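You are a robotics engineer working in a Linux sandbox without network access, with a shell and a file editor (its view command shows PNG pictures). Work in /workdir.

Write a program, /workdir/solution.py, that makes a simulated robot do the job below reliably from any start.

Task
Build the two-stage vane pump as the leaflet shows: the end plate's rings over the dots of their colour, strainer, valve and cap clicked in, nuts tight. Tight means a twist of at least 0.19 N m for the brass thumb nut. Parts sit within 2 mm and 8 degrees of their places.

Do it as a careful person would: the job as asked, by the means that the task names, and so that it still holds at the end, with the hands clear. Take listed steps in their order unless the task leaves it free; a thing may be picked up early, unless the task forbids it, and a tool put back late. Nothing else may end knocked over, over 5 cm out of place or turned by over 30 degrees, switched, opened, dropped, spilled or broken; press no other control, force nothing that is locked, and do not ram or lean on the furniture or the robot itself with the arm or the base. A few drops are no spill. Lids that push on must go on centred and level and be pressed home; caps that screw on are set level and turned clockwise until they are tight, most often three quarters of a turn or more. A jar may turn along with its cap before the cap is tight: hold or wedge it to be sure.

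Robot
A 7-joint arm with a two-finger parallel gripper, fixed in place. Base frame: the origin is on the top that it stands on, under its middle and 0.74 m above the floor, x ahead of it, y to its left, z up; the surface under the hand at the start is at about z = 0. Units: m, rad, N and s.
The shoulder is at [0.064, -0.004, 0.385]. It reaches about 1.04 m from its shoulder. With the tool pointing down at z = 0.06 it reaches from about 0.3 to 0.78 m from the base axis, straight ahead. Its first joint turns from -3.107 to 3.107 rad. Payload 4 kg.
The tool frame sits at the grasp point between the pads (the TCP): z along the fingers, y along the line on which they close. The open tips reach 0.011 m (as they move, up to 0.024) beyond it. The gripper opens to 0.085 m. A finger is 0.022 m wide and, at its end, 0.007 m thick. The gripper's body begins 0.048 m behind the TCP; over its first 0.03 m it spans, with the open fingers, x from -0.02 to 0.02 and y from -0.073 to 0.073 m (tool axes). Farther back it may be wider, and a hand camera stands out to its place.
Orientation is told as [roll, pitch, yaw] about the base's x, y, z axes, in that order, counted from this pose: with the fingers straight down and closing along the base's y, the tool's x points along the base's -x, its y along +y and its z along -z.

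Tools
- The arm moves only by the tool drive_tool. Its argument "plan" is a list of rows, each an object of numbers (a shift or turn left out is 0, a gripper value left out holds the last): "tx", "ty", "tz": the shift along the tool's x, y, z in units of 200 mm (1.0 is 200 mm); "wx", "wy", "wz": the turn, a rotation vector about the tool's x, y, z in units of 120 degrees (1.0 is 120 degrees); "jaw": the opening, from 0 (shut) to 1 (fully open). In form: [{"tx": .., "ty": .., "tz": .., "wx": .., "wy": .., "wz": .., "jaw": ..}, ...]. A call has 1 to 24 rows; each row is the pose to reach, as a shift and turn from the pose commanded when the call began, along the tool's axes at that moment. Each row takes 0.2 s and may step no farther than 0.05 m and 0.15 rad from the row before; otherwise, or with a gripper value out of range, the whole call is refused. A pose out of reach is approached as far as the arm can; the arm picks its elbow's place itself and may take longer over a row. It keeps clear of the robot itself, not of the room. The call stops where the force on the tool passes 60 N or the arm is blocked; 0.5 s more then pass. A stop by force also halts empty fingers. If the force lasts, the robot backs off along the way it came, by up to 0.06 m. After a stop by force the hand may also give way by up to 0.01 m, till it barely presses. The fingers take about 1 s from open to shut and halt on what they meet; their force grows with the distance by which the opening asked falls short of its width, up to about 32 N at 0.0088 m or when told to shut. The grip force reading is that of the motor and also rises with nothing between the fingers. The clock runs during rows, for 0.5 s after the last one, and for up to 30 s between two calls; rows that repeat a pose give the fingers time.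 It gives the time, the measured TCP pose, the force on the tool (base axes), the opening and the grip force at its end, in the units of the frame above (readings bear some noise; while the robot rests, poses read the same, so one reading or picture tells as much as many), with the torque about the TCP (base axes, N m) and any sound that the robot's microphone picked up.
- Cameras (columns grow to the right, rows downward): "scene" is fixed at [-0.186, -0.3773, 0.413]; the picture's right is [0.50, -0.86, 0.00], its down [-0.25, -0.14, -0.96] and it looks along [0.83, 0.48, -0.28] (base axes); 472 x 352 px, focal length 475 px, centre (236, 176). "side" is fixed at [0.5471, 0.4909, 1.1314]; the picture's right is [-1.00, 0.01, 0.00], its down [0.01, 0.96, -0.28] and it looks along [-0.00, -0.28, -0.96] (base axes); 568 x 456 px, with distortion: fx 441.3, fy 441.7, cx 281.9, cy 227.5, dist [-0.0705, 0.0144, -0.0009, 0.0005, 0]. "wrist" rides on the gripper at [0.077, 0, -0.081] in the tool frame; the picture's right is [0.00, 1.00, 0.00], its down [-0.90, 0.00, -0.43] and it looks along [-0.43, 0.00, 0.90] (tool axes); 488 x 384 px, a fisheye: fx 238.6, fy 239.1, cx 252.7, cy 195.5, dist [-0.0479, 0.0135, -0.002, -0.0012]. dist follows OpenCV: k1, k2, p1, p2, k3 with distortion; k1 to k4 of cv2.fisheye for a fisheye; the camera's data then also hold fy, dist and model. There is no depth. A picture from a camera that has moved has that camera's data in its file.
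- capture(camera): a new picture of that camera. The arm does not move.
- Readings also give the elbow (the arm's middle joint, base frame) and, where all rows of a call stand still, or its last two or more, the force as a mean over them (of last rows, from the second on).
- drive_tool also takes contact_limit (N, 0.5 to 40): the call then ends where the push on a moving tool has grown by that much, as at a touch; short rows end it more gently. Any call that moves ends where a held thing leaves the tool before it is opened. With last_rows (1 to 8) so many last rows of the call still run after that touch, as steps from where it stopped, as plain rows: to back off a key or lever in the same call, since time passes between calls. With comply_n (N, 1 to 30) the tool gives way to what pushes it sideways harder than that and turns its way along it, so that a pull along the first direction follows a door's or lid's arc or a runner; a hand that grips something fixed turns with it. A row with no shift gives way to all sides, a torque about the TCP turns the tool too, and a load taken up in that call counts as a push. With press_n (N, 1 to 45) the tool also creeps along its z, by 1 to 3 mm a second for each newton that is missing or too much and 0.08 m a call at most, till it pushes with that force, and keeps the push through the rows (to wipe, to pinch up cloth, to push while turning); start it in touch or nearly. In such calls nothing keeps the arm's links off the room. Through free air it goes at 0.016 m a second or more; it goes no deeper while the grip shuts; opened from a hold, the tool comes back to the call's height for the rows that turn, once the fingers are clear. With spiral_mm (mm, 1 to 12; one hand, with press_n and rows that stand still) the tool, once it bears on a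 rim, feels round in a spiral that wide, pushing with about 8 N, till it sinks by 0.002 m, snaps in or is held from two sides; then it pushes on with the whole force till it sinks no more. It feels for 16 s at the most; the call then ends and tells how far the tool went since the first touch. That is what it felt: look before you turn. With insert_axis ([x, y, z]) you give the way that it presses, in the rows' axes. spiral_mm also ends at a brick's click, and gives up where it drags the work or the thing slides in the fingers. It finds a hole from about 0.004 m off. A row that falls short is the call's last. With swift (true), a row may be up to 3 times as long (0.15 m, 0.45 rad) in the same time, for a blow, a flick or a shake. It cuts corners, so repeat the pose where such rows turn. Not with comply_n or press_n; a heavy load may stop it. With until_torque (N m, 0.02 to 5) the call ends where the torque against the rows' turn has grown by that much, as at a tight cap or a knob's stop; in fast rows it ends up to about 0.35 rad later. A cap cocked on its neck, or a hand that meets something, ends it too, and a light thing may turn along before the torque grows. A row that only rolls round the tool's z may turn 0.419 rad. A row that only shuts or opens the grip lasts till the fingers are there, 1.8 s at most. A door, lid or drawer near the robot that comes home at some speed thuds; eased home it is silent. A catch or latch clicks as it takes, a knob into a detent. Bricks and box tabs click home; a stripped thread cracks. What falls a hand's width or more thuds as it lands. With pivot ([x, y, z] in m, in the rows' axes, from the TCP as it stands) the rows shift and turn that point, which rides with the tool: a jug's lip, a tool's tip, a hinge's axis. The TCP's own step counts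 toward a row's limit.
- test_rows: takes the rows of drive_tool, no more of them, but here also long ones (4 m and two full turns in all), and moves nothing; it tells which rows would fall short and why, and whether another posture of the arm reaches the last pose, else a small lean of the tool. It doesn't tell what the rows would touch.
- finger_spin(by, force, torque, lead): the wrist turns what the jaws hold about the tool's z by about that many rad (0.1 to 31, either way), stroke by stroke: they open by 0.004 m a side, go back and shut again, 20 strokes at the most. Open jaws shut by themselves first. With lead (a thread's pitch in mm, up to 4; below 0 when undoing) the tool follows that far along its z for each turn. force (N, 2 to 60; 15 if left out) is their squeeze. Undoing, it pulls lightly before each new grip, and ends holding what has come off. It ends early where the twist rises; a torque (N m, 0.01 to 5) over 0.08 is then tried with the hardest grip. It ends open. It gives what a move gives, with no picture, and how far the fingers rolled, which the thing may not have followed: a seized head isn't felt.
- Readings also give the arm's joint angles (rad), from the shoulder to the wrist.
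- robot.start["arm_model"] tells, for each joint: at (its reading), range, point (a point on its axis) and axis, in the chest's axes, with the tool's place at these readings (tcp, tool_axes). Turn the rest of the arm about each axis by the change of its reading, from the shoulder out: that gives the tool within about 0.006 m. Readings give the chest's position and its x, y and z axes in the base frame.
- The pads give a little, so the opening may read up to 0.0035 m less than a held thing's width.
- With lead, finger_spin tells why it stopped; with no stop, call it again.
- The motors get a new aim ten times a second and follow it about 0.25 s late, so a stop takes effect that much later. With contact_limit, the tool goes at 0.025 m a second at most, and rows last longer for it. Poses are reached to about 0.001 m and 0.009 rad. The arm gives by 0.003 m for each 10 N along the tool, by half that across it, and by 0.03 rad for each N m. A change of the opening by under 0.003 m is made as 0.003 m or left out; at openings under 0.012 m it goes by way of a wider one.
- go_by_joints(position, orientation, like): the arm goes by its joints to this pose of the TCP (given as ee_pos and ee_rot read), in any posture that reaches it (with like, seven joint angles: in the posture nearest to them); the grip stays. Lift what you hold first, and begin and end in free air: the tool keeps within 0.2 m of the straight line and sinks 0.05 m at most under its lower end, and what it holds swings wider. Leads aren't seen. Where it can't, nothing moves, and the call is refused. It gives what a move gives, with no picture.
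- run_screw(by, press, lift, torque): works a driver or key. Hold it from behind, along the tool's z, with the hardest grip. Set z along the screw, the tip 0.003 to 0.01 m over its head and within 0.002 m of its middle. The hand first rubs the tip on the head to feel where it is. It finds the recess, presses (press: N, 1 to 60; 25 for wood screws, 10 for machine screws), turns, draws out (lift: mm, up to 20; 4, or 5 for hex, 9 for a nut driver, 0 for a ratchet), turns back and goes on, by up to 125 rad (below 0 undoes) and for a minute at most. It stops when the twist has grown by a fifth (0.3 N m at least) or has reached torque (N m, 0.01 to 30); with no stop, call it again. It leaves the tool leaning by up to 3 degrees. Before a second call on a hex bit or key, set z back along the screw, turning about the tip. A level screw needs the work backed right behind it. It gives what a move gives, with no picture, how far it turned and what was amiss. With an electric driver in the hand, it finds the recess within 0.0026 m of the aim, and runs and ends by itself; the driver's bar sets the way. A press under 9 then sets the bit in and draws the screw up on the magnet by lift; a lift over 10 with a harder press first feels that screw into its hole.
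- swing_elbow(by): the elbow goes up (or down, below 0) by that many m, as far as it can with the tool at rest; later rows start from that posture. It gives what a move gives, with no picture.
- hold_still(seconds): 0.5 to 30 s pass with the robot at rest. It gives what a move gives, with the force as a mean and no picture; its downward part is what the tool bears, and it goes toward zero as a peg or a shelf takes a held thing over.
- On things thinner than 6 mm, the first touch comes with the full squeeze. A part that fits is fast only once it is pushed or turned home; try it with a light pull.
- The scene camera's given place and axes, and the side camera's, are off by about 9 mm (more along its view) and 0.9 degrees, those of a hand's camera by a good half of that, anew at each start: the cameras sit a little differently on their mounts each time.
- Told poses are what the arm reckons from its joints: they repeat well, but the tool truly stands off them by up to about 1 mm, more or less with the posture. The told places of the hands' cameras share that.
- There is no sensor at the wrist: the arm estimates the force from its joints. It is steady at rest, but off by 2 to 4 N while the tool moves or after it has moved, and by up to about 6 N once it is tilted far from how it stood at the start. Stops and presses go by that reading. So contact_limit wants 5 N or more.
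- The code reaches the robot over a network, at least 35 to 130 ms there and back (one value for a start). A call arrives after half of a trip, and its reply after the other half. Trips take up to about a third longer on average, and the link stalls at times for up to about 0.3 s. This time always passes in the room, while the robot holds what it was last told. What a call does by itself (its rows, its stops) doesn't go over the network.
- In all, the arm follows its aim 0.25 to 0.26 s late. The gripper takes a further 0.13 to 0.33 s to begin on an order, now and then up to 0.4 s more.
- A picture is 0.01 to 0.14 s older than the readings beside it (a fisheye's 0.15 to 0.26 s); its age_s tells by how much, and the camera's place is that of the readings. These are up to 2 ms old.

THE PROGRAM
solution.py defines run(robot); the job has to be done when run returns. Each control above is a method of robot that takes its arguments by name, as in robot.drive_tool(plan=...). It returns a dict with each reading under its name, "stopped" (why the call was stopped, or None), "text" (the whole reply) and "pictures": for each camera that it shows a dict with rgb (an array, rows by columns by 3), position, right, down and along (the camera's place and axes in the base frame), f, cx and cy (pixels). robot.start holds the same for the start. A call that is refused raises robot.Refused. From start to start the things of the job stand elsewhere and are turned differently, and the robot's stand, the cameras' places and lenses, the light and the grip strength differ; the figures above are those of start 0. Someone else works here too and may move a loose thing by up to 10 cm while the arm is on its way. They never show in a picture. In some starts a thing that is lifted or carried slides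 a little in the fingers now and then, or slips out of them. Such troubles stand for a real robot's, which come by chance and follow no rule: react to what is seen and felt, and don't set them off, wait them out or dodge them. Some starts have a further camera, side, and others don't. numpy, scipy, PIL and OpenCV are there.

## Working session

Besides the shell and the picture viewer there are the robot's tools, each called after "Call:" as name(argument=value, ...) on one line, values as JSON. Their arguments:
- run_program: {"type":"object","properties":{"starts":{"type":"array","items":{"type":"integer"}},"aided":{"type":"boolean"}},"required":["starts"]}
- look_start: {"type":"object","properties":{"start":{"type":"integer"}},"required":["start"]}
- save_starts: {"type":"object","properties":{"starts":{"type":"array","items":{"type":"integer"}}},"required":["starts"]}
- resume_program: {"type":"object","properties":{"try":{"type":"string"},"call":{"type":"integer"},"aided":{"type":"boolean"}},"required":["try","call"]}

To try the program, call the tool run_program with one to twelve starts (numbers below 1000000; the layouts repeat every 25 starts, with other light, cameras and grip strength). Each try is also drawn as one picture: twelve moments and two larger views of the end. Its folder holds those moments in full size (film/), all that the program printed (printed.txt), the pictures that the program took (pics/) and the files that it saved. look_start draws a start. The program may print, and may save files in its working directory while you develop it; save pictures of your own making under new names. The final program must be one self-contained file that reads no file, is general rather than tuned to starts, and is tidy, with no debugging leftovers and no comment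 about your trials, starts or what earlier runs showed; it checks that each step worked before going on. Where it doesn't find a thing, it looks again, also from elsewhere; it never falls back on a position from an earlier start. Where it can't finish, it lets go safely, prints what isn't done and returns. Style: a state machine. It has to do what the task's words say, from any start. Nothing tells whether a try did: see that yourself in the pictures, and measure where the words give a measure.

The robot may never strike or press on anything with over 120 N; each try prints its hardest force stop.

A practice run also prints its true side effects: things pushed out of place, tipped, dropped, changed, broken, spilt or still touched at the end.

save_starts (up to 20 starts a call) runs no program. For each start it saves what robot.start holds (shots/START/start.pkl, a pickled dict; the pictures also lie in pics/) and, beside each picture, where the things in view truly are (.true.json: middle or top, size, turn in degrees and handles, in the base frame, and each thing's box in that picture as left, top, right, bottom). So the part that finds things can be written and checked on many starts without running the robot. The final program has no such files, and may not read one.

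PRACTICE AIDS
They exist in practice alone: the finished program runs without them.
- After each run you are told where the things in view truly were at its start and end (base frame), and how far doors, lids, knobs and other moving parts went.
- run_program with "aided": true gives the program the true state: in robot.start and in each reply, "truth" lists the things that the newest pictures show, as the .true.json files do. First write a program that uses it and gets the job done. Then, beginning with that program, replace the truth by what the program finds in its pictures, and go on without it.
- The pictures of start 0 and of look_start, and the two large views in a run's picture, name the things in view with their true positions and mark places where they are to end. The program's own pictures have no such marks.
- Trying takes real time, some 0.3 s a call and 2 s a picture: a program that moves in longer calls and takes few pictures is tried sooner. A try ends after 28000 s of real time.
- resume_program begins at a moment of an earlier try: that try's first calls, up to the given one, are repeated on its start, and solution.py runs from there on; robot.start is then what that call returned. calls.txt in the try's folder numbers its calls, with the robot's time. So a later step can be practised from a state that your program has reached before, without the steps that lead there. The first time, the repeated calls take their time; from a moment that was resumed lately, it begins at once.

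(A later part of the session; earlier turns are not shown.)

```bash
cd /workdir; cat src/k_job.py | head -700
```

```text
# ---------------------------------------------------------------------------------------------
# The job
# ---------------------------------------------------------------------------------------------

HEADROOM = 0.27         # nothing on the bench stands higher than this
MOST_TROUBLES = 9       # at one step
MOST_PLANS = 24         # for one step
FEEL_FORCE = 10         # N, while a part feels for its hole
FEEL_WIDTH = 3 * MM
CLICK_FORCE = 30        # N, in the grip
PUSH_FORCE = 40         # N, with the fingertips
NUT_TORQUE = 0.24       # N m
THREAD_PITCH = 1.0      # mm
SEAT_MERIT = 0.08


@dataclass(eq=False)
class Step:
    """One part of the leaflet.  Heights are those of its underside over the base's, in mm."""
    kind: str
    x: float
    y: float
    seat: float
    entry: float        # where it meets the shaft, the studs or its hole
    deck: float         # the top of the stack under the fingers
    fall: float = 0.0   # it is let go so far over its seat
    yaw: float = 0.0


def leaflet_steps(red=1):
    """The steps in the leaflet's order, for a base whose red dot is on the given side."""
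    shaft, studs = 98, 133
    both = (-1, 1)
    return [
        Step("tall rotor", 0, SHAFT_Y, 38, shaft, 38),
        Step("tall stator", 0, 0, 38, studs, 38),
        *(Step("tall vane", side * VANE_X, SHAFT_Y, 38, 68, 68, fall=15) for side in both),
        Step("middle plate", 0, 0, 68, studs, 68),
        Step("short rotor", 0, SHAFT_Y, 76, shaft, 76),
        Step("short stator", 0, 0, 76, studs, 76),
        *(Step("short vane", side * VANE_X, SHAFT_Y, 76, 94, 94, fall=10) for side in both),
        Step("end plate", 0, 0, 94, studs, 94, yaw=np.pi * (red < 0)),
        Step("cap", 0, 0, 99, 104, 104),
        Step("valve", red * PORT_X, 0, 96, 104, 104),
        Step("strainer", -red * PORT_X, 0, 96, 104, 104),
        *(Step("spacer", side * STUD_X, 0, 104, studs, 104) for side in both),
        *(Step("nut", side * STUD_X, 0, 120, studs, 120) for side in both)]


class Trouble(Exception):
    """Something that the present state can't deal with."""


class Assembler:
    """The state machine: each state is a method that returns the next one."""

    def __init__(self, robot):
        self.robot, self.arm = robot, Arm(robot)
        self.stand = Body("robot stand", np.eye(4))
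        self.walls = []         # planes that the hand stays in front of
        self.base = self.leaflet = None
        self.floor = HEADROOM   # all that isn't known lies below this height
        self.sweep = list(np.array([0, 45, -45, 90, -90, 20, -20, 135, -135]) * DEG)
        self.views = []         # pictures kept for the camera's calibration
        self.surveys = 0
        self.area = WORK_AREA   # what a survey covers
        self.things = []        # what lies on the bench
        self.unchecked = []     # those things of which it isn't known whether they can stay
        self.clutter = []       # points on things that have no model
        self.bumps = []         # grasps of the present step at which the hand met something
        self.built = []         # what sits on the base
        self.steps = leaflet_steps()
        self.troubles = self.plans = 0
        self.part = self.transfer = self.pull = None
        self.hold = None        # the held part's pose in the tool frame
        self.fastened = False   # whether the present part was felt to go home

    def run(self, state=None):
        state = state or self.find_base
        while state:
            self.entering(state)  # dev
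            try:
                state = state()
            except Exception as trouble:
                print(f"{state.__name__}: {trouble}")
                if not isinstance(trouble, (Trouble, self.robot.Refused)): traceback.print_exc(file=LOG)  # dev
                if isinstance(trouble, SystemError): raise  # dev
                self.say('TROUBLE', trouble, self.extra())  # dev
                self.troubles += 1
                state = self.recover if self.troubles <= MOST_TROUBLES + 3 else None
        if self.steps:
            print("Not done:", ", ".join(step.kind for step in self.steps))

    # ----- what is known -----

    def others(self, *without):
        bodies = [self.base, self.leaflet] + self.built + self.things
        return [body for body in bodies if body and body not in without]

    def room(self, *without):
        bodies = [self.stand] + self.others(*without)
        return Room(bodies, self.floor, self.clutter, self.bumps, self.walls)

    def seat_of(self, step, rise=0.0):
        place = np.array([step.x, step.y, step.seat + rise]) * MM
        return self.base.pose @ level_pose(*place, step.yaw)

    def goal_of(self, step):
        spun = step.kind == "nut"
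        return Goal(self.seat_of(step, step.fall), self.floor + step.deck * MM,
                    (step.entry - step.seat - step.fall) * MM, repeat_angle(step.kind),
                    lean=(2 if spun else 32) * DEG, on_pump=True, spun=spun)

    def far_yaw(self):
        """The direction along the base that points away from the robot."""
        away = bearing(place_of(self.base.pose))
        return away + wrap(yaw_of(self.base.pose) - away, np.pi)

    def holds_part(self):
        return self.hold is not None and abs(self.arm.gap - self.transfer.width + 1 * MM) < 3 * MM

    def is_on_guide(self, part):
        """Whether a part that was on its way in stands over its seat."""
        if not (self.transfer and self.transfer.goal.on_pump) or attitude(part) != STANDING:
            return False
        offset = part.middle - carry(self.transfer.target, part.shape.middle)
        return np.hypot(*offset[:2]) < 3 * MM and offset[2] < self.transfer.goal.stroke

    def tool_at(self, rise):
        """The tool's pose that has the held part so far above its target."""
        return shift(z=rise) @ self.transfer.target @ inverse(self.hold)

    def rise(self):
        """How far the held part is above its target."""
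        return (self.arm.tool @ self.hold)[2, 3] - self.transfer.target[2, 3]

    # ----- moving and looking -----

    def gets_to(self, goal):
        """Takes the hand to a pose by a free way; returns whether there is one."""
        arm = self.arm
        load = None if self.hold is None else Body(self.part.kind, self.hold)
        room = self.room(self.part) if load else self.room()
        route = find_route(room, arm.stop, goal, arm.gap, load)
        if route and not all(arm.go(stop, bool(load)) for stop in route):
            raise Trouble("the arm was stopped on its way")
        return bool(route)

    def travel(self, goal):
        if not self.gets_to(goal):
            raise Trouble("there is no free way")

    def look_at(self, target, distance, yaw, leans=(15, 28, 0, 40, -15, 52, -30)):
        """Views of a point from the first pose that has room: one, or none."""
        room = self.room()
        for angle, lean in itertools.product((0, 30, -30, 70, -70), leans):
            tool = tool_pose((0, 0, 0), yaw + angle * DEG, lean * DEG)
            tool = shift(*(target - carry(tool @ self.arm.camera.mount, distance * UP))) @ tool
            if (tool[2, 3] > 0.09 and room.allows(tool, self.arm.gap, 20 * MM)
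                    and strain(joints_for(tool)) < 2.6 and self.gets_to(tool)):
                return [self.arm.look()]
        return []

    def look_round(self, spot):
        """Close views from three sides of the top of what stands at a spot."""
        points = self.room().points
        top = points[np.linalg.norm((points - spot)[:, :2], axis=1) < 30 * MM, 2].max(initial=0.0)
        target = np.append(spot[:2], top)
        return [view for angle in (-70, 0, 70)
                for view in self.look_at(target, 0.2, bearing(spot) + angle * DEG)]

    def look_along(self, across, **options):
        """Views of the bench along two lines, so far to either side of the base."""
        columns = (0.36, 0.18, 0.0, -0.2, -0.4)
        spots = np.array([(x, -across) for x in columns] + [(x, across) for x in columns[::-1]])
        spots += 0.06 * heading(2.4 * self.surveys) * (self.surveys > 0)
        return [view for target in carry(self.base.pose, raised(spots, 0.0))
                for view in self.look_at(target, 0.29, bearing(target), **options)]

    def reach_down(self, tool, beyond=0.0):
        """Lowers the empty hand to a pose, or to a touch at most so far beyond it."""
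        arm = self.arm
        if not (arm.settle(shift(z=20 * MM) @ tool, within=0.6 * MM)
                and arm.line(shift(z=-beyond) @ tool, pace=5 * MM, contact_limit=8)):
            self.say('touch', (arm.tool[2, 3] - tool[2, 3]) / MM, arm.force)  # dev
            if arm.tool[2, 3] > tool[2, 3] + 2.5 * MM:
                self.bumps.append(tool)
                raise Trouble("the hand met something")
            arm.lift(1 * MM)

    def lower_to(self, rise, within):
        """Lowers the held part through free air to so far above its target."""
        if not self.arm.settle(self.tool_at(rise), within):
            raise Trouble(f"the {self.part.kind} was stopped on its way down")

    def let_go(self):
        self.arm.grip(self.transfer.width + 8 * MM)
        self.hold = None
        self.arm.lift(self.transfer.goal.stroke + 30 * MM, pace=15 * MM)

    # ----- states that find things -----

    def find_base(self):
        """Looks for the pump's base, from one place after the other."""
        merit, self.base = locate_base([self.arm.look()], [self.stand])
        self.say('base', merit)  # dev
        if merit > 0.3:
            return self.overlook
        self.base = None
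        return self.move_on

    def move_on(self):
        if not self.sweep:
            print("The pump's base is nowhere to be seen.")
            return None
        angle = self.sweep.pop(0)
        self.travel(tool_pose(around_shoulder(angle, 0.42, 0.38), angle))
        return self.find_base

    def overlook(self):
        """Makes sure of the base from high above, and finds the leaflet that stands beside it."""
        middle, views = self.base.middle, []
        place = around_shoulder(bearing(middle) + 0.1 * np.sin(2 * self.troubles),
                                np.clip(outreach(middle), 0.3, 0.52), 0.35)
        for angle in (90, 0, -90):
            self.travel(tool_pose(place, self.far_yaw() + angle * DEG))
            views.append(self.arm.look())
        merit, seen = locate_base(views[1:2], [self.stand])
        if merit < 0.3:
            raise Trouble("what looked like the base isn't it")
        base = max((Body("base", seen.pose @ turn(z=angle)) for angle in (0, np.pi)),
                   key=lambda base: calibrate(base, views).support)
        fit = calibrate(base, views)
        support, leaflet = locate_leaflet(views, base, [base])
        self.say('overlook', merit, fit.support, support)  # dev
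        if min(fit.support, support) < 0.5:
            raise Trouble("the base and its leaflet can't be made out")
        self.base, self.leaflet, self.views, self.floor = base, leaflet, views, 0.0
        back = np.sign(carry(inverse(base.pose), leaflet.middle)[1])
        self.walls = [base.pose @ shift(y=back * WHOLE_BENCH[1]) @ turn(x=back * np.pi / 2)]
        return self.read_dots

    def read_dots(self):
        """Looks at the base closely from all sides and reads on which side its red dot is."""
        middle = carry(self.base.pose, 50 * MM * UP)
        for angle, leans in ((-90, (0, -12)), (0, (25, 12)), (0, (0, -12)),
                             (90, (-25, -12)), (90, (0, 12))):
            yaw = self.far_yaw() + (angle + 8 * self.troubles) * DEG
            self.views += self.look_at(middle, 0.24, yaw, leans)
        fit = calibrate(self.base, self.views)
        red = red_side(self.base, DOT_POINTS, self.views[3:])
        self.say('dots', red, fit.support, len(self.views))  # dev
        if not red or fit.support < 0.5:
            raise Trouble("the dots on the base can't be read")
        self.steps = leaflet_steps(red)
        return self.survey

    def survey(self):
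        """Looks over the bench, each time from other places, and finds what lies there."""
        views = self.look_round(self.part.middle) if self.part else []
        views += self.look_along(0.11)
        if self.area == WHOLE_BENCH:
            views += self.look_along(0.32, leans=(40, 52, 28))
        if self.views:
            fit = calibrate(self.base, self.views + views)
            self.say('calibrated', fit.values / np.repeat([MM, DEG, MM, DEG], 3), fit.support)  # dev
            self.floor, views, self.views = self.base.pose[2, 3], self.views[3:] + views, []
        self.surveys += 1
        if refine(self.leaflet, views, [self.base], doubt=(5, 5, 0, 0, 0, 2)).support < 0.45:
            self.say('leaflet lost')  # dev
            self.leaflet = locate_leaflet(views, self.base, [self.base])[1]
        fixed = [self.stand, self.leaflet, self.base] + self.built
        step = self.steps[0]
        astray = (self.part or step).kind if self.troubles else None
        finder = Finder(views, self.base, self.area, fixed, astray)
        rises = np.arange(0, step.entry - step.seat, 4) if astray == step.kind else ()
        hints = self.things + [Body(step.kind, self.seat_of(step, rise)) for rise in rises]
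        self.things = finder.find([step.kind for step in self.steps] + list(FIXTURES), hints)
        known = fixed + self.things
        self.clutter = [points[is_unexplained(points, known)] for points in self.clutter[:1]]
        self.clutter.append(find_clutter(views, self.base, self.area, known))
        self.unchecked = [body for body in self.things if body.kind not in (step.kind, *FIXTURES)]
        self.surveyed(views)  # dev
        seated = Body(step.kind, self.seat_of(step))
        on_stack = [body for body in self.things if apart(body.pose, seated.pose) < 30 * MM]
        if step.kind in VANES and not on_stack and fills_slot(seated, views, fixed):
            self.say('fell in')  # dev
            self.part = seated
            return self.tick_off
        return self.choose

    # ----- states that move a part -----

    def choose(self):
        """Picks the part for the next step, and the grasp that takes it there or to a free spot."""
        self.plans += 1
        if not self.steps or self.plans > MOST_PLANS:
            return self.retreat
        kind = self.steps[0].kind
        parts = [body for body in self.things if body.kind == kind]
        if not parts:
            self.area = WHOLE_BENCH
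            raise Trouble(f"the {kind} isn't to be seen")
        parts.sort(key=lambda body: (body is not self.part, apart(body.pose, self.base.pose)))
        for self.part in filter(self.is_on_guide, parts):
            rise = self.part.middle[2] - carry(self.transfer.target, self.part.shape.middle)[2]
            self.part.pose = shift(z=rise) @ self.transfer.target
            needs_hand = kind in PLUGS | {"nut"} and not self.fastened
< truncated lines 311-322 >
...self.plan(room, self.part, care)
            if self.transfer:
                return self.approach
            for self.pull in itertools.islice(pulls(room, self.part, care), 12):
                if self.plan(room, Body(kind, shift(*self.pull.way) @ self.part.pose), care):
                    return self.drag
        return self.make_room

    def make_room(self):
        """Drags a part that can't be grasped, or takes a neighbour out of its way."""
        part, room = self.part, self.room(self.part)
        for care, drags in itertools.product(CARES[:3], (pulls, slides)):
            for self.pull in drags(room, part, care):
                return self.drag
        near = sorted(neighbours(part, self.things, 60 * MM), key=lambda body: -overlap(body, part))
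        if any(self.sets_aside(body) for body in near if body.kind not in FIXTURES):
            return self.approach
        raise Trouble(f"the {part.kind} can't be grasped")

    def gets_hemmed_in(self, part):
        """Whether the growing stack would leave no room to grasp a part."""
        if part not in self.things or overlap(part, self.base) < -40 * MM:
            return False
        earlier = itertools.takewhile(lambda step: step.kind != part.kind, self.steps)
        stack = [Body(step.kind, self.seat_of(step)) for step in earlier]
        room = Room([self.stand] + self.others(part) + stack, self.floor, self.clutter)
        return not self.plan(room, part, CARES[0])

    def sets_aside(self, part):
        """Plans to take a part to a free spot; returns whether there is a way."""
        room = self.room(part)
        for care in CARES:
            transfer = self.plan_staging(room, part, care)
            if transfer:
                self.part, self.transfer = part, transfer
                return True
        return False

    def plan(self, room, part, care, hops=3):
        """The first of the transfers that bring a part to its seat, or None."""
        return self.plan_seating(room, part, care) or self.plan_staging(room, part, care, hops)

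    def plan_seating(self, room, part, care):
        if attitude(part) != STANDING or is_askew(part):
            return None
        step = next(step for step in self.steps if step.kind == part.kind)
        return plan_transfer(room, part, self.goal_of(step), self.far_yaw(), care)

    def plan_staging(self, room, part, care, hops=3):
        """The first of at most so many transfers that stand a part up on a free spot, or None."""
        for goal in staging_goals(room, part, self.base, hops):
            transfer = plan_transfer(room, part, goal, bearing(place_of(goal.pose)), care)
            if transfer:
                staged = Body(part.kind, transfer.target)
                left = {STANDING: 0, LYING: 1, INVERTED: 2}[attitude(staged)]
                if (self.plan_staging(room, staged, care, left) if left
                        else self.plan_seating(room, staged, care)):
                    return transfer
        return None

    def make_sure_of_part(self, doubt=(4, 4, 0, 0, 0, 8), rounds=(WIDE, NARROW)):
        """Looks where exactly the part lies; returns whether that is about where it was thought."""
        part, before, hover = self.part, self.part.pose, self.arm.aim
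        views, others = [self.arm.look()], self.others(part)

        def fits():
            fit = refine(part, views, others, doubt, rounds)
            merit = fit.support * likeness(part, views, others)
            self.say('shown %.2f' % views[0].sees(part.skin, others).mean(), len(views))  # dev
            self.keep(views[0], 'hover', fit, before, merit)  # dev
            return merit > 0.15 or fit.support > 0.5

        def is_plain():
            return views[0].sees(part.skin, others).mean() > 0.5

        if not (is_plain() and fits() and is_plain()):
            part.pose = before
            views += self.look_round(part.middle)
            if not fits():
                part.pose = before
                raise Trouble(f"the {part.kind} isn't where it was")
            self.travel(hover)
        if part.kind == "nut" and is_other_way_up(part, views[0], others):
            self.say('other way up')  # dev
            part.pose = flipped(part.kind, part.pose)
        return np.abs(carry(before, part.shape.skin) - part.skin).max() < 5 * MM

    def drag(self):
        """Moves a part over the bench with the shut fingers, in its bore or on its top."""
        arm, part, pull = self.arm, self.part, self.pull

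        def hook():
            return shift(*part.middle[:2], part.bottom) @ pull.hook

        self.travel(shift(z=HOVER) @ hook())
        self.make_sure_of_part()
        arm.grip(0.0)
        self.reach_down(hook(), beyond=pull.squeeze)
        arm.line(shift(z=-pull.squeeze) @ arm.aim)
        slack = 7 * MM * pull.way / np.linalg.norm(pull.way)
        arm.line(shift(*pull.way + slack) @ arm.aim, pace=5 * MM, contact_limit=20)
        self.say('drawn', arm.reply['stopped'], arm.force)  # dev
        arm.line(shift(*-slack) @ arm.aim)
        part.pose = shift(*(place_of(arm.aim) - place_of(hook()))[:2]) @ part.pose
        arm.lift(HOVER)
        arm.grip(FULL_GAP)
        self.make_sure_of_part((6, 6, 0, 0, 0, 15), ((12, 10, 8), WIDE, NARROW))
        return self.choose

    def approach(self):
        """Goes over the part and looks where exactly it lies."""
        transfer = self.transfer
        if not self.is_on_guide(self.part):
            self.part.pose = transfer.source
        self.say('plan', self.part.kind, 'hold', place_of(transfer.hold) / MM, 'up', transfer.hold[:3, 2], transfer.goal.on_pump, round(transfer.opening, 3))  # dev
        self.arm.grip(transfer.opening)
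        self.travel(shift(z=HOVER) @ self.part.pose @ inverse(transfer.hold))
        return self.grasp if self.make_sure_of_part() else self.choose

    def grasp(self):
        arm, part, planned = self.arm, self.part, self.transfer.hold
        tool = part.pose @ inverse(planned)
        is_flat = part.skin[:, 2].max() - part.bottom < 6 * MM     # then feel for what it lies on
        self.reach_down(tool, beyond=6 * MM * is_flat)
        arm.grip(0.0)
        self.hold = moved_to(planned, place_of(inverse(arm.tool) @ part.pose))
        self.hold[1, 3] = planned[1, 3]
        self.hold = squared(part.kind, self.hold)
        self.say('gripped %.1f/%.1f' % (arm.gap / MM, self.transfer.width / MM), arm.reply['finger_force'], place_of(self.hold) / MM, arm.force)  # dev
        if not self.holds_part():
            arm.grip(self.transfer.opening)
            raise Trouble(f"the fingers haven't got the {part.kind}")
        if self.is_on_guide(part) and part.kind not in PLUGS:
            return self.insert
        if not (arm.line(shift(z=10 * MM) @ tool, pace=5 * MM)
                and arm.line(shift(z=HOVER) @ tool, pace=20 * MM)):
            raise Trouble(f"the {part.kind} didn't come up")
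        return self.bring

    def bring(self):
        """Carries the part over its goal and looks how it sits in the hand."""
        arm, part, goal = self.arm, self.part, self.transfer.goal
        self.travel(self.tool_at(goal.stroke + 20 * MM))
        view = arm.look()
        if not self.holds_part():
            raise Trouble(f"the {part.kind} has slipped out")
        expected = view.tool @ self.hold  # dev
        self.hold = locate_in_hand(part.kind, self.hold, view)
        part.pose = view.tool @ self.hold
        self.keep(view, 'hand', refine(Body(part.kind, part.pose), [view], doubt=(0.1,) * 6, rounds=((1.5,),)), expected)  # dev
        return self.insert if goal.on_pump else self.set_down

    def set_down(self):
        arm = self.arm
        self.lower_to(8 * MM, within=1 * MM)
        arm.line(self.tool_at(-2 * MM), pace=2 * MM, contact_limit=5)
        self.say('set down', self.rise() / MM, arm.force)  # dev
        self.part.pose = self.transfer.target
        self.let_go()
        return self.choose

    def insert(self):
        """Lowers the part into its place; where it catches on a rim, it feels its way in."""
        arm, kind = self.arm, self.part.kind
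        arm.heard = ""
        if self.rise() > self.transfer.goal.stroke:
            self.lower_to(self.transfer.goal.stroke + 4 * MM, within=0.3 * MM)
        self.say('settled', self.offset(), arm.force)  # dev
        for _ in range(4):
            arm.line(shift(z=-self.rise() - 1.5 * MM) @ arm.aim, pace=5 * MM, contact_limit=8)
            self.say('down', self.offset(), arm.force, self.extra())  # dev
            if not self.holds_part():
                raise Trouble(f"the {kind} has slipped out")
            if kind in PLUGS:
                return self.click
            if kind == "nut" and self.rise() < 8 * MM:
                return self.screw
            if self.rise() < 2.5 * MM:
                return self.release
            arm.press(FEEL_FORCE, spiral=FEEL_WIDTH)
            self.say('spiral', self.offset(), arm.force, self.extra())  # dev
        raise Trouble(f"the {kind} doesn't go in")

    def click(self):
        """Presses a plug home; if it stays on the rim, it feels its way in and presses again."""
        arm = self.arm
        for force, spiral in ((CLICK_FORCE, None), (FEEL_FORCE, FEEL_WIDTH), (CLICK_FORCE, None)):
            arm.press(force, self.rise(), spiral)
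            self.say('press', self.offset(), arm.pressed['ft_force'], arm.force, arm.heard)  # dev
            if arm.has_heard_snap():
                return self.release
            if not spiral and self.rise() < 3 * MM:
                return self.push_home
        raise Trouble(f"the {self.part.kind} doesn't go in")

    def push_home(self):
        """Lets go of a plug that hasn't snapped in and pushes on its top with the shut fingers."""
        arm, part = self.arm, self.part
        self.let_go()
        part.pose = self.transfer.target
        arm.grip(0.0)
        top = carry(part.pose, part.shape.height * UP)
        tool = tool_pose(top + tip_reach(0.0) * UP, self.far_yaw())
        self.travel(shift(z=20 * MM) @ tool)
        arm.line(shift(z=-3 * MM) @ tool, pace=5 * MM, contact_limit=8)
        self.say('on top', (place_of(arm.tool) - place_of(tool)) / MM, arm.force, self.extra())  # dev
        arm.press(PUSH_FORCE, arm.tool[2, 3] - tool[2, 3])
        self.say('pushed', (place_of(arm.tool) - place_of(tool)) / MM, arm.pressed['ft_force'], arm.heard)  # dev
        arm.lift(40 * MM, pace=10 * MM)
        if not arm.has_heard_snap():
            raise Trouble(f"the {part.kind} doesn't click in")
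        self.fastened = True
        return self.check

    def screw(self):
        """Runs a nut down till it twice bears the twist, then turns it with the hardest grip."""
        arm, tight = self.arm, 0
        for _ in range(8):
            bore = arm.spin(by=31, force=15, torque=NUT_TORQUE, lead=THREAD_PITCH)
            self.say('spin', round(self.rise() / MM, 1), self.extra())  # dev
            if arm.gap < self.transfer.width / 2:
                raise Trouble("the fingers have lost the nut")
            tight = tight + 1 if bore else 0
            if tight == 2:
                arm.spin(by=1.5, force=60, torque=2 * NUT_TORQUE)
                self.say('last', round(self.rise() / MM, 1), self.extra())  # dev
                return self.release
        raise Trouble("the nut doesn't get tight")

    def release(self):
        self.fastened = True
        self.let_go()
        return self.check

    def check(self):
        """Looks whether the part sits in its place, and from other sides too if that is unclear."""
        part = self.part
        seat = shift(z=-self.steps[0].fall * MM) @ self.transfer.target
        self.arm.grip(FULL_GAP)
        view = self.arm.look()
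        if not self.sits(seat, [view]) and not self.sits(seat, self.look_round(place_of(seat))):
            raise Trouble(f"the {part.kind} isn't in its place")
        self.things.remove(part)
        return self.tick_off

    def tick_off(self):
        """Counts the present part as built and turns to the next step."""
        self.built.append(self.part)
        self.steps.pop(0)
        self.part = self.transfer = None
        self.troubles = self.plans = 0
        self.fastened, self.bumps, self.area = False, [], WORK_AREA
        return self.choose

    def sits(self, seat, views):
        self.part.pose = seat
        seen, others = Body(self.part.kind, seat), self.others(self.part)
        if seen.kind in VANES:
            self.say('slot', fills_slot(seen, views, others), len(views))  # dev
            return fills_slot(seen, views, others)
        fit = refine(seen, views, others, doubt=(0.5, 0.5, 2, 0, 0, 2))
        merit = fit.support * likeness(seen, views, others)
        self.part.pose = seen.pose; self.keep(views[0], 'seat', fit, seat, merit); self.part.pose = seat  # dev
        return merit > SEAT_MERIT and apart(seen.pose, seat) < 2.5 * MM

    # ----- states that get out of trouble -----

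    def recover(self):
        """Frees the hand and goes up, to look afresh or to give up."""
        arm = self.arm
        arm.drive([arm.aim] * 3)
        if self.holds_part() and self.troubles <= MOST_TROUBLES + 1:
            return self.put_away
        if self.hold is not None:
            spot = np.append((arm.tool @ self.hold)[:2, 3], self.floor)
            self.part.pose, self.hold = resting(self.part.kind, self.part.pose, spot), None
            arm.grip(self.transfer.width + 8 * MM)
        arm.lift(max(self.floor + 0.17 - arm.aim[2, 3], 0.01), pace=15 * MM)
        arm.grip(FULL_GAP)
        if self.troubles > MOST_TROUBLES:
            return self.retreat
        if not self.leaflet:
            return self.move_on
        return self.read_dots if self.views else self.survey

    def put_away(self):
        """Puts the held part down on a free spot, to be grasped anew."""
        arm, part, room = self.arm, self.part, self.room(self.part)
        if apart(arm.tool, self.base.pose) < 0.2:
            arm.lift(max(self.floor + 0.15 - (arm.tool @ self.hold)[2, 3], 0.01), pace=10 * MM)
        spots, gaps = free_spots(room, part, self.base), (self.transfer.width + 8 * MM,)
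        for spot, angle in itertools.product(spots, sorted(wrap(TURNS), key=abs)):
            target = resting(part.kind, turn(z=angle) @ self.transfer.target, spot)
            tool = shift(z=10 * MM) @ target @ inverse(self.hold)
            if CARES[0].suits(tool) and room.has_shaft(tool, gaps, HOVER, 2 * MM):
                self.transfer.target, self.transfer.goal = target, Goal(target, self.floor)
                return self.bring
        raise Trouble(f"there is no place for the {part.kind}")

    def retreat(self):
        """Takes the hand clear of the pump."""
        if self.leaflet:
            angle = bearing(self.base.middle)
            self.travel(tool_pose(around_shoulder(angle, 0.36, 0.33), angle))
        return None


def run(robot):
    Assembler(robot).run()
```

```bash
cd /workdir; cat src/h_plan.py
```

```text
# ---------------------------------------------------------------------------------------------
# Clearance and routes
# ---------------------------------------------------------------------------------------------

PERCHES = ((0.6, 1.3), (0.2, 1.5))      # shoulder and elbow angles that hold the wrist high


class Room:
    """The obstacles at one moment, as a cloud of points over the bench's top.

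    Bumps are tool poses that could not be reached because the hand met something on its way down.
    Walls are poses whose z axis points into the free space.
    """

    def __init__(self, bodies, floor, clutter=(), bumps=(), walls=()):
        self.points = np.vstack([body.skin for body in bodies] + list(clutter))
        self.bodies, self.floor, self.bumps, self.shafts = bodies, floor, bumps, {}
        self.middles = np.array([body.middle for body in bodies])
        self.spans = np.array([body.shape.span for body in bodies])
        self.to_planes = [inverse(plane) for plane in (shift(z=floor), *walls)]
        self.tall = [body for body in bodies if body.kind == "leaflet"]

    def distance(self, points, reach=20 * MM):
        """How far each of some points is from the nearest body, up to a reach."""
        centre, least = points.mean(axis=0), np.full(len(points), reach)
        reach += np.linalg.norm(points - centre, axis=1).max()
        near = np.linalg.norm(self.middles - centre, axis=1) < self.spans + reach
        for body in itertools.compress(self.bodies, near):
            least = np.minimum(least, body.distance(points))
        return least

    def around(self, body, reach=20 * MM):
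        """The distance from a body to the nearest obstacle, up to a reach."""
        near = np.sum((self.points - body.middle) ** 2, axis=1) < (body.shape.span + reach) ** 2
        return body.distance(self.points[near]).min(initial=reach)

    def hand_clearance(self, tool, gap, reach=20 * MM):
        """The distance from the hand to the nearest obstacle, up to a reach."""
        points = carry(inverse(tool), self.points)
        points[:, 1] = np.abs(points[:, 1])
        least = self.distance(carry(tool, tip_corners(gap)), reach).min()
        for body in hand_bodies(round(gap, 3))[:4]:
            local = carry(inverse(body.pose), points)
            low = min(block.low for block in body.shape.solids)
            near = (np.all(np.abs(local[:, :2]) < body.shape.half + reach, axis=1)
                    & (local[:, 2] > low - reach) & (local[:, 2] < body.shape.height + reach))
            least = body.shape.distance(local[near]).min(initial=least)
        corners = carry(tool, hand_corners(round(gap, 3)))
        return min(least, *(carry(to_plane, corners)[:, 2].min() for to_plane in self.to_planes))

    def arm_is_clear(self, joints):
        elbow, wrist, _ = arm_at(joints)
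        bones = np.linspace(elbow, wrist, 10)
        return (wrist[2] > self.floor + 0.1
                and all(body.distance(bones).min() > 0.07 for body in self.tall))

    def is_free(self, tool, gap, margin, load=None):
        """Whether the hand, and a body that it holds (given in the tool frame), are clear."""
        if load and self.around(Body(load.kind, tool @ load.pose), 2 * margin) < margin:
            return False
        return self.hand_clearance(tool, gap, 2 * margin) >= margin

    def allows(self, tool, gap, margin, load=None):
        joints = joints_for(tool)
        return (joints is not None and self.arm_is_clear(joints)
                and self.is_free(tool, gap, margin, load))

    def has_shaft(self, tool, gaps, height, margin):
        """Whether the hand can go straight up from a pose at each of some openings."""
        if any(apart(tool, bump) < 15 * MM and angle_between(tool, bump) < 22 * DEG
               for bump in self.bumps):
            return False
        key = (tool.round(4).tobytes(), gaps, height, margin)
        if key not in self.shafts:
            rises = (tip_allowance(margin), height, *np.arange(10 * MM, height, 15 * MM))
            self.shafts[key] = all(self.allows(shift(z=rise) @ tool, gap, margin)
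                                   for rise in rises for gap in gaps)
        return self.shafts[key]


def tip_allowance(margin):
    """How much less room than a margin will do under the fingertips."""
    return max(margin - TIP_CLEAR + 0.3 * MM, 0)


def tip_corners(gap):
    return np.array([(x, side * (gap / 2 + thick), tip_reach(gap)) for side in (-1, 1)
                     for x in (-PAD_HALF_WIDTH, PAD_HALF_WIDTH) for thick in (0, 7 * MM)])


@lru_cache(maxsize=None)
def hand_corners(gap):
    return np.vstack([carry(body.pose, raised(block.at + block.half * sign * np.ones((2, 1)),
                                              [block.low, block.high]))
                      for body in hand_bodies(gap) for block in body.shape.solids
                      for sign in itertools.product((-1, 1), repeat=2)])


def way_points(end, loaded):
    """Stops that may lie on the way to or from the end of a route."""
    pose, angle = end.pose, bearing(place_of(end.pose))
    alike, upright = [pose @ shift(z=-0.08)], []
    for height, outwards in ((0.1, 0), (0.14, 0), (0.18, 0), (0.22, 0), (0.28, 0), (0.36, 0),
                             (0.16, 0.06), (0.26, 0.06)):
        if height > pose[2, 3] + 5 * MM:
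            alike.append(shift(*outwards * heading(angle), height - pose[2, 3]) @ pose)
            if pose[2, 2] > -0.97:
                yaw = np.arctan2(-pose[0, 1], pose[1, 1]) + np.pi
                upright.append(tool_pose(place_of(alike[-1]), yaw))
    upright += [tool_pose(around_shoulder(angle, distance, height), angle)
                for distance, height in ((0.42, 0.3), (0.3, 0.3), (0.36, 0.18))]
    stops = [Stop(pose, joints_for(pose, end.joints)) for pose in alike]
    stops += [Stop(pose, joints_for(pose)) for pose in upright]
    for lift, elbow in () if loaded else PERCHES:
        joints = np.array([end.joints[0], lift, 0, elbow, *end.joints[4:]])
        stops.append(Stop(arm_at(joints)[2], joints))
    return [stop for stop in stops if stop.joints is not None]


def leg_is_free(room, first, last, ends, gap, load):
    """Whether the way between two stops stays clear.

    The margin grows with the distance from the stops, and from the ends of the whole route.
    """
    def margin_at(tool, poses, most):
        return min(most, 1 * MM + 0.3 * min(apart(tool, pose) for pose in poses))

    (start, joints), (end, last_joints) = first, last
    if is_straight(first, last):
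        return all(room.allows(pose, gap, margin_at(pose, ends, 6 * MM), load)
                   for pose in between(start, end, 15 * MM))
    count = 4 + int(np.abs(last_joints - joints).max() * 8 + apart(start, end) / (30 * MM))
    for part in spread(count, 1, least=1):
        posture = joints + part * (last_joints - joints)
        tool = arm_at(posture)[2]
        margin = max(margin_at(tool, (start, end), 30 * MM), margin_at(tool, ends, 6 * MM))
        if not (room.arm_is_clear(posture) and room.is_free(tool, gap, margin, load)):
            return False
    return True


def leg_cost(first, last):
    return 0.3 + np.abs(last.joints - first.joints).max() + 3 * apart(first.pose, last.pose)


def find_route(room, start, goal, gap, load=None):
    """The stops of the shortest clear route from a stop to a pose, or None.  Loads are kept low."""
    end = Stop(goal, joints_for(goal))
    if end.joints is None:
        return None
    stops = [end, *way_points(start, bool(load)), *way_points(end, bool(load)), start]
    level = max(start.pose[2, 3], goal[2, 3])
    queue, reached = [(0.0, 0.0, [len(stops) - 1])], set()
    while queue:
        _, cost, path = heapq.heappop(queue)
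        here = stops[path[-1]]
        if path[-1] in reached:
            continue
        if cost and not leg_is_free(room, stops[path[-2]], here, (start.pose, goal), gap, load):
            continue
        if here is end:
            return [stops[index] for index in path[1:]]
        reached.add(path[-1])
        for index, stop in enumerate(stops):
            if index not in reached:
                total = cost + leg_cost(here, stop)
                total += 2 * (not is_straight(here, stop) and strays(here.joints, stop.joints))
                total += 20 * max(stop.pose[2, 3] - level, 0) * bool(load)
                ahead = leg_cost(stop, end) if index else 0
                heapq.heappush(queue, (total + ahead, total, path + [index]))
    return None


# ---------------------------------------------------------------------------------------------
# Grasps
# ---------------------------------------------------------------------------------------------

HOVER = 55 * MM            # the hand stands so far over a grasp while it looks
TIP_CLEAR = 1.2 * MM       # the fingertips keep so far over what a part rests on
LEAST_BITE = 2.2 * MM      # the fingertips reach at least so far past a vane's nearest edge
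SPIN_COVER = 0.5           # the least share of its grip zone by which a part is screwed down
LEANS = np.array([0, 10, -10, 17, -17, 25, -25, 30, -30, 38, -38, 45, -45, 52, 60, 65]) * DEG
TURNS = np.arange(24) * 15 * DEG


@dataclass(frozen=True)
class Care:
    """What a grasp has to meet."""
    margin: float       # the room round the hand
    sideways: float     # the most that it leans out of the arm's plane (a sine)
    cover: float        # the least share of the part's grip zone that is between the pads
    skew: float = 0.0   # how far the closing jaws may have to turn a vane

    def suits(self, tool):
        across = heading(bearing(place_of(tool)) + np.pi / 2)
        joints = joints_for(tool) if abs(tool[:2, 2] @ across) <= self.sideways else None
        return joints is not None and np.all(np.abs(joints[4:]) < JOINT_HIGH[4:] - WRIST_SPARE)


CARES = (Care(2.5 * MM, 0.45, 0.25), Care(2.5 * MM, 1.0, 0.25),
         Care(1 * MM, 1.0, 0.25, 12 * DEG), Care(1 * MM, 0.45, 0.05),
         Care(1 * MM, 1.0, 0.05, 12 * DEG), Care(1 * MM, 1.0, 0.05, 22 * DEG))


@dataclass
class Goal:
    """Where a held part is let go.

    On its way down the part meets its guide when it is a stroke above that pose.  The fingers
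    stay above the deck.  The pose may be turned by multiples of the repeat angle (0: by any).
    """
    pose: np.ndarray
    deck: float
    stroke: float = 0.0
    repeat: float = 0.0
    lean: float = 67 * DEG      # the most that the hand may lean there
    on_pump: bool = False
    spun: bool = False          # the part must lie on the tool's axis


@dataclass
class Transfer:
    """A way to take a part and put it down: hold is the part's pose in the tool frame."""
    source: np.ndarray
    hold: np.ndarray
    width: float
    opening: float
    target: np.ndarray
    goal: Goal


@dataclass
class Drag:
    """A way to move a part over the bench with the shut fingers."""
    hook: np.ndarray            # the tool's pose, relative to the place under the part's middle
    way: np.ndarray
    squeeze: float = 0.0        # the tool is aimed so far into the part's top


def closings(part, care):
    """The tool yaws at which level jaws fit a part, each with the part's width there."""
    axes, size = part.pose[:3, :3], np.append(2 * part.shape.half, part.shape.height)
    yaws = np.arctan2(axes[1], axes[0])
    if part.kind in ROUND and abs(axes[2, 2]) > 0.85:
        return [(yaws[2 if is_askew(part) else 0] + angle, size[0]) for angle in TURNS]
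    if part.kind in ROUND:
        return [(yaws[2] + k * np.pi / 2, size[2 * (k % 2)]) for k in range(4)]
    skews = (0, care.skew, -care.skew) if care.skew and part.kind in VANES else (0,)
    return [(yaws[k] + angle + skew, size[k])
            for k in range(3) if abs(axes[2, k]) < 0.3 and size[k] < FULL_GAP - 15 * MM
            for angle in (-np.pi / 2, np.pi / 2) for skew in skews]


def grip_zone(kind, endwise):
    """Points of a part that the pads ought to cover."""
    shape = SHAPES[kind]
    half = np.minimum(shape.half, 4 * MM) * (endwise or kind not in ROUND)
    is_banded = kind in GRIP_BAND and not endwise
    band = np.array(GRIP_BAND[kind]) * MM if is_banded else (0, shape.height)
    heights = np.linspace(*band, 30)
    return np.array(list(itertools.product(*(np.linspace(-h, h, 5) for h in half), heights)))


def holds(room, part, tool, width, target, goal, care):
    """Holds with the tool turned as given, those that cover most of the grip zone first."""
    zone = grip_zone(part.kind, abs(tool[:3, 1] @ part.pose[:3, 2]) > 0.7)
    centred = inverse(moved_to(tool, carry(part.pose, zone.mean(axis=0)))) @ part.pose
    zone, tip = carry(centred, zone), tip_reach(width)
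    sides = np.array([0] if goal.spun else [0, -2, 2, -4, 4, -6, 6, -8, 8, -9, 9, -10, 10]) * MM
    depths, least = np.arange(-12, 20, 0.5) * MM, SPIN_COVER if goal.spun else care.cover
    across = np.abs(zone[:, 0] - sides[:, None]) < PAD_HALF_WIDTH - 1.5 * MM
    bite = depths - zone[:, 2, None]
    along = (bite > (1.5 * MM if part.kind in ROUND else 0)) & (bite < 24 * MM)
    cover = across.astype(float) @ along / len(zone)
    if part.kind in VANES:
        cover *= across @ (bite > LEAST_BITE)
    offsets = np.stack(np.broadcast_arrays(sides[:, None], 0.0, depths - tip), -1)
    for pose, level in ((part.pose, part.bottom), (target, goal.deck)):
        corners = carry(pose @ inverse(centred), offsets[:, :, None] + tip_corners(width))
        cover[corners[..., 2].min(axis=2) < level + TIP_CLEAR] = 0
        good = cover > least
        if good.any():
            clear = room.distance(corners[good].reshape(-1, 3) + tip_allowance(care.margin) * UP)
            cover[good] *= clear.reshape(good.sum(), -1).min(axis=1) >= care.margin
    found = []
    for row, side, places in zip(cover, sides, offsets):
        best = row.argmax()
        found += [(row[k] * (1 - 20 * abs(side)), shift(*-places[k]) @ centred)
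                  for k in range(best, max(best - 20, -1), -6)
                  if row[k] > max(least, 0.4 * row[best])]
    return [hold for _, hold in sorted(found, key=lambda f: -f[0])[:12]]


def squared(kind, hold):
    """A hold after the closing jaws have turned the part flat against them."""
    across, middle = hold[1, :3], SHAPES[kind].middle
    flat = across * (1, 1, 0) if kind in ROUND and abs(across[2]) < 0.7 else np.round(across)
    return hold @ shift(*middle) @ turn(*np.cross(flat, across)) @ shift(*-middle)


def turnings(part, goal, reference, care):
    """The ways to turn a part into a goal's attitude about the jaws' line, the easiest first.

    Each is the tool's pose at the part, the part's width, the part and its pose at the goal.
    At the goal the camera is best on the side of the reference yaw.
    """
    found = []
    poses = [part.pose] + ([] if part.kind in ONE_WAY_UP else [flipped(part.kind, part.pose)])
    for (yaw, width), lean in itertools.product(closings(part, care), LEANS):
        tool = tool_pose(part.middle, yaw, lean) @ shift(z=-15 * MM)
        if not care.suits(tool):
            continue
        hold = inverse(tool) @ part.pose
        effort = (0.1 * strain(joints_for(tool))
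                  + 3 * np.linalg.norm(turn_of(inverse(hold) @ squared(part.kind, hold))))
        for pose in poses:
            up = tool[:3, :3].T @ pose[:3, :3] @ goal.pose[2, :3]
            last_lean = np.arctan2(up[0], -up[2])
            if abs(up[1]) > 0.3 or abs(last_lean) > goal.lean:
                continue
            first = tool_pose((0, 0, 0), reference, last_lean) @ inverse(tool) @ pose
            first = yaw_of(first @ inverse(goal.pose))
            for angle in TURNS:
                miss = wrap(first + angle, goal.repeat) if goal.repeat else 0.0
                if abs(miss) <= 7.5 * DEG:
                    cost = (abs(lean) + abs(last_lean) + 0.5 * (lean ** 2 + last_lean ** 2)
                            + 0.5 * abs(wrap(angle, np.pi)) + 0.05 * abs(wrap(angle)) + effort)
                    found.append((cost, tool, width, pose, first + angle - miss))
    middle = carry(goal.pose, part.shape.middle)
    for _, tool, width, pose, spin in sorted(found, key=lambda f: f[0]):
        target = shift(*middle) @ turn(z=spin) @ shift(*-middle) @ goal.pose
        yield tool, width, Body(part.kind, pose), target


def plan_transfer(room, part, goal, reference, care):
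    """The easiest grasp that has room at the part, at the goal and between them, or None."""
    blocked, tries = set(), 0
    for tool, width, held, target in turnings(part, goal, reference, care):
        arrival = target @ inverse(squared(part.kind, inverse(tool) @ held.pose))
        here, there = tool.tobytes(), (*arrival[:3, :2].round(2).flat, round(tool[2, 0], 2))
        if here in blocked or there in blocked or not care.suits(arrival):
            continue
        cramped = {here, there}
        for hold in holds(room, held, tool, width, target, goal, care):
            load = Body(part.kind, squared(part.kind, hold))
            first, last = held.pose @ inverse(hold), target @ inverse(load.pose)
            opening = next((gap for gap in (width + 18 * MM, width + 8 * MM)
                            if room.has_shaft(first, (gap, width), HOVER, care.margin)), None)
            arrives = room.has_shaft(last, (width + 8 * MM, width), goal.stroke + 30 * MM,
                                     care.margin)
            cramped -= {opening and here, arrives and there}
            if opening and arrives:
                first, last = shift(z=HOVER) @ first, shift(z=goal.stroke + 20 * MM) @ last
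                if find_route(room, Stop(first, joints_for(first)), last, width, load):
                    return Transfer(held.pose, hold, width, opening, target, goal)
                tries += 10
                break
        blocked |= cramped
        tries += not cramped
        if tries > 60:
            break
    return None


def free_spots(room, part, base, count=5):
    """Spots within easy reach where a part can be put down, the best first."""
    spots = plan_grid((-0.36, -0.16), (0.36, 0.14), 20 * MM).reshape(-1, 2)
    spots = carry(base.pose, raised(spots, 0.0))
    spots[:, 2] = room.floor
    free = cKDTree(room.points[:, :2]).query(spots[:, :2])[0] - part.shape.radius
    reach = np.linalg.norm(spots[:, :2] - SHOULDER[:2], axis=1)
    cost = (4 * np.maximum(0.07 - free, 0) + 2 * np.maximum(np.abs(reach - 0.48) - 0.08, 0)
            + 0.5 * np.linalg.norm(spots - part.middle, axis=1)
            + 0.2 * np.linalg.norm(spots - base.middle, axis=1))
    chosen = []
    for index in np.argsort(cost):
        if (len(chosen) < count and free[index] > 15 * MM
                and all(np.linalg.norm(spots[index] - other) > 50 * MM for other in chosen)):
            chosen.append(spots[index])
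    return chosen


def staging_goals(room, part, base, hops):
    """Goals on the bench after which a part can be stood up within so many hops, this included."""
    spots = free_spots(room, part, base)
    if attitude(part) != INVERTED:
        for spot in spots:
            yield Goal(shift(*spot), room.floor)
    if attitude(part) != STANDING and hops > 1:
        for spot, angle in itertools.product(spots, np.array([0, 180, 45, -45, 90, -90]) * DEG):
            pose = part.pose if attitude(part) == LYING else turn(y=-np.pi / 2)
            pose = turn(z=bearing(spot) + angle - np.arctan2(-pose[1, 2], -pose[0, 2])) @ pose
            yield Goal(resting(part.kind, pose, spot), room.floor, repeat=2 * np.pi)
    if attitude(part) == INVERTED and hops > 2:
        for spot in spots:
            yield Goal(resting(part.kind, turn(x=np.pi), spot), room.floor)


def edge_at(place, yaw, lean):
    """The tool's pose that has the lower edge of the shut fingertips at a place."""
    return tool_pose(place, yaw, lean) @ shift(PAD_HALF_WIDTH, 0, -tip_reach(0.0))


def hooks(room, part, care):
    """The tool's poses, relative to a stator's place, with the shut fingers in its bore.

    The farther the hand has to lean to get there, the less deep the fingers dip.
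    """
    bore = shift(*part.middle[:2], part.bottom)
    for angle in np.array([0, 20, -20, 40, -40]) * DEG:
        yaw = bearing(part.middle) + angle
        for lean in LEANS[LEANS >= 0]:
            depth = 13 * MM / max(1, np.tan(lean) ** 1.3)
            outwards = depth * np.tan(lean) - 12 * MM
            hook = edge_at(np.append(outwards * heading(yaw), part.shape.height - depth), yaw, lean)
            if room.has_shaft(bore @ hook, (0.0,), HOVER, care.margin):
                yield hook
                break


def pulls(room, part, care):
    """The ways to draw a stator that stands far off towards the robot, the best first."""
    if "stator" not in part.kind or attitude(part) != STANDING or is_askew(part):
        return
    away, bore = bearing(part.middle), np.append(part.middle[:2], part.bottom)
    ways = [np.append(-length * heading(away + angle * DEG), 0)
            for length in np.arange(0.03, 0.25, 0.03) for angle in range(-75, 76, 15)]
    ways = sorted((way for way in ways if outreach(bore + way) > 0.62),
                  key=lambda way: outreach(bore + way) + 0.3 * np.linalg.norm(way))
    for hook, way in itertools.product(hooks(room, part, care), ways):
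        if all(room.around(Body(part.kind, step @ part.pose)) > 8 * MM
               and room.allows(step @ shift(*bore) @ hook, 0.0, care.margin)
               for step in between(np.eye(4), shift(*way), 10 * MM)):
            yield Drag(hook, way)


def slides(room, part, care):
    """The ways to slide a flat vane out of a tight spot under the fingertips, the best first."""
    def clearance(move):
        return room.around(Body(part.kind, move @ part.pose), 30 * MM)

    def cost(way):
        far = max(outreach(part.middle + way) - 0.7, 0)
        return far + 0.1 * np.linalg.norm(way) - clearance(shift(*way))

    if part.kind not in VANES or abs(part.pose[2, 1]) < 0.9 or part.bottom > room.floor + 10 * MM:
        return
    place = shift(*part.middle[:2], part.bottom)
    tips = [edge_at(2 * part.shape.half[1] * UP, bearing(part.middle) + angle, lean)
            for lean in LEANS[LEANS > 0] for angle in sorted(wrap(TURNS[::2]), key=abs)]
    tips = [tip for tip in tips
            if care.suits(place @ tip) and room.has_shaft(place @ tip, (0.0,), HOVER, care.margin)]
    ways = [np.append(length * heading(angle), 0) for length in (0.03, 0.06) for angle in TURNS]
    least = min(clearance(np.eye(4)), 3 * MM) - 1 * MM
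    for way in sorted((way for way in ways if cost(way) < cost(0 * UP) - 5 * MM), key=cost):
        steps = between(np.eye(4), shift(*way), 5 * MM)
        if all(clearance(step) > least for step in steps):
            for tip in tips:
                if all(room.allows(step @ place @ tip, 0.0, care.margin) for step in steps):
                    yield Drag(tip, way, squeeze=3.5 * MM)
                    break
```

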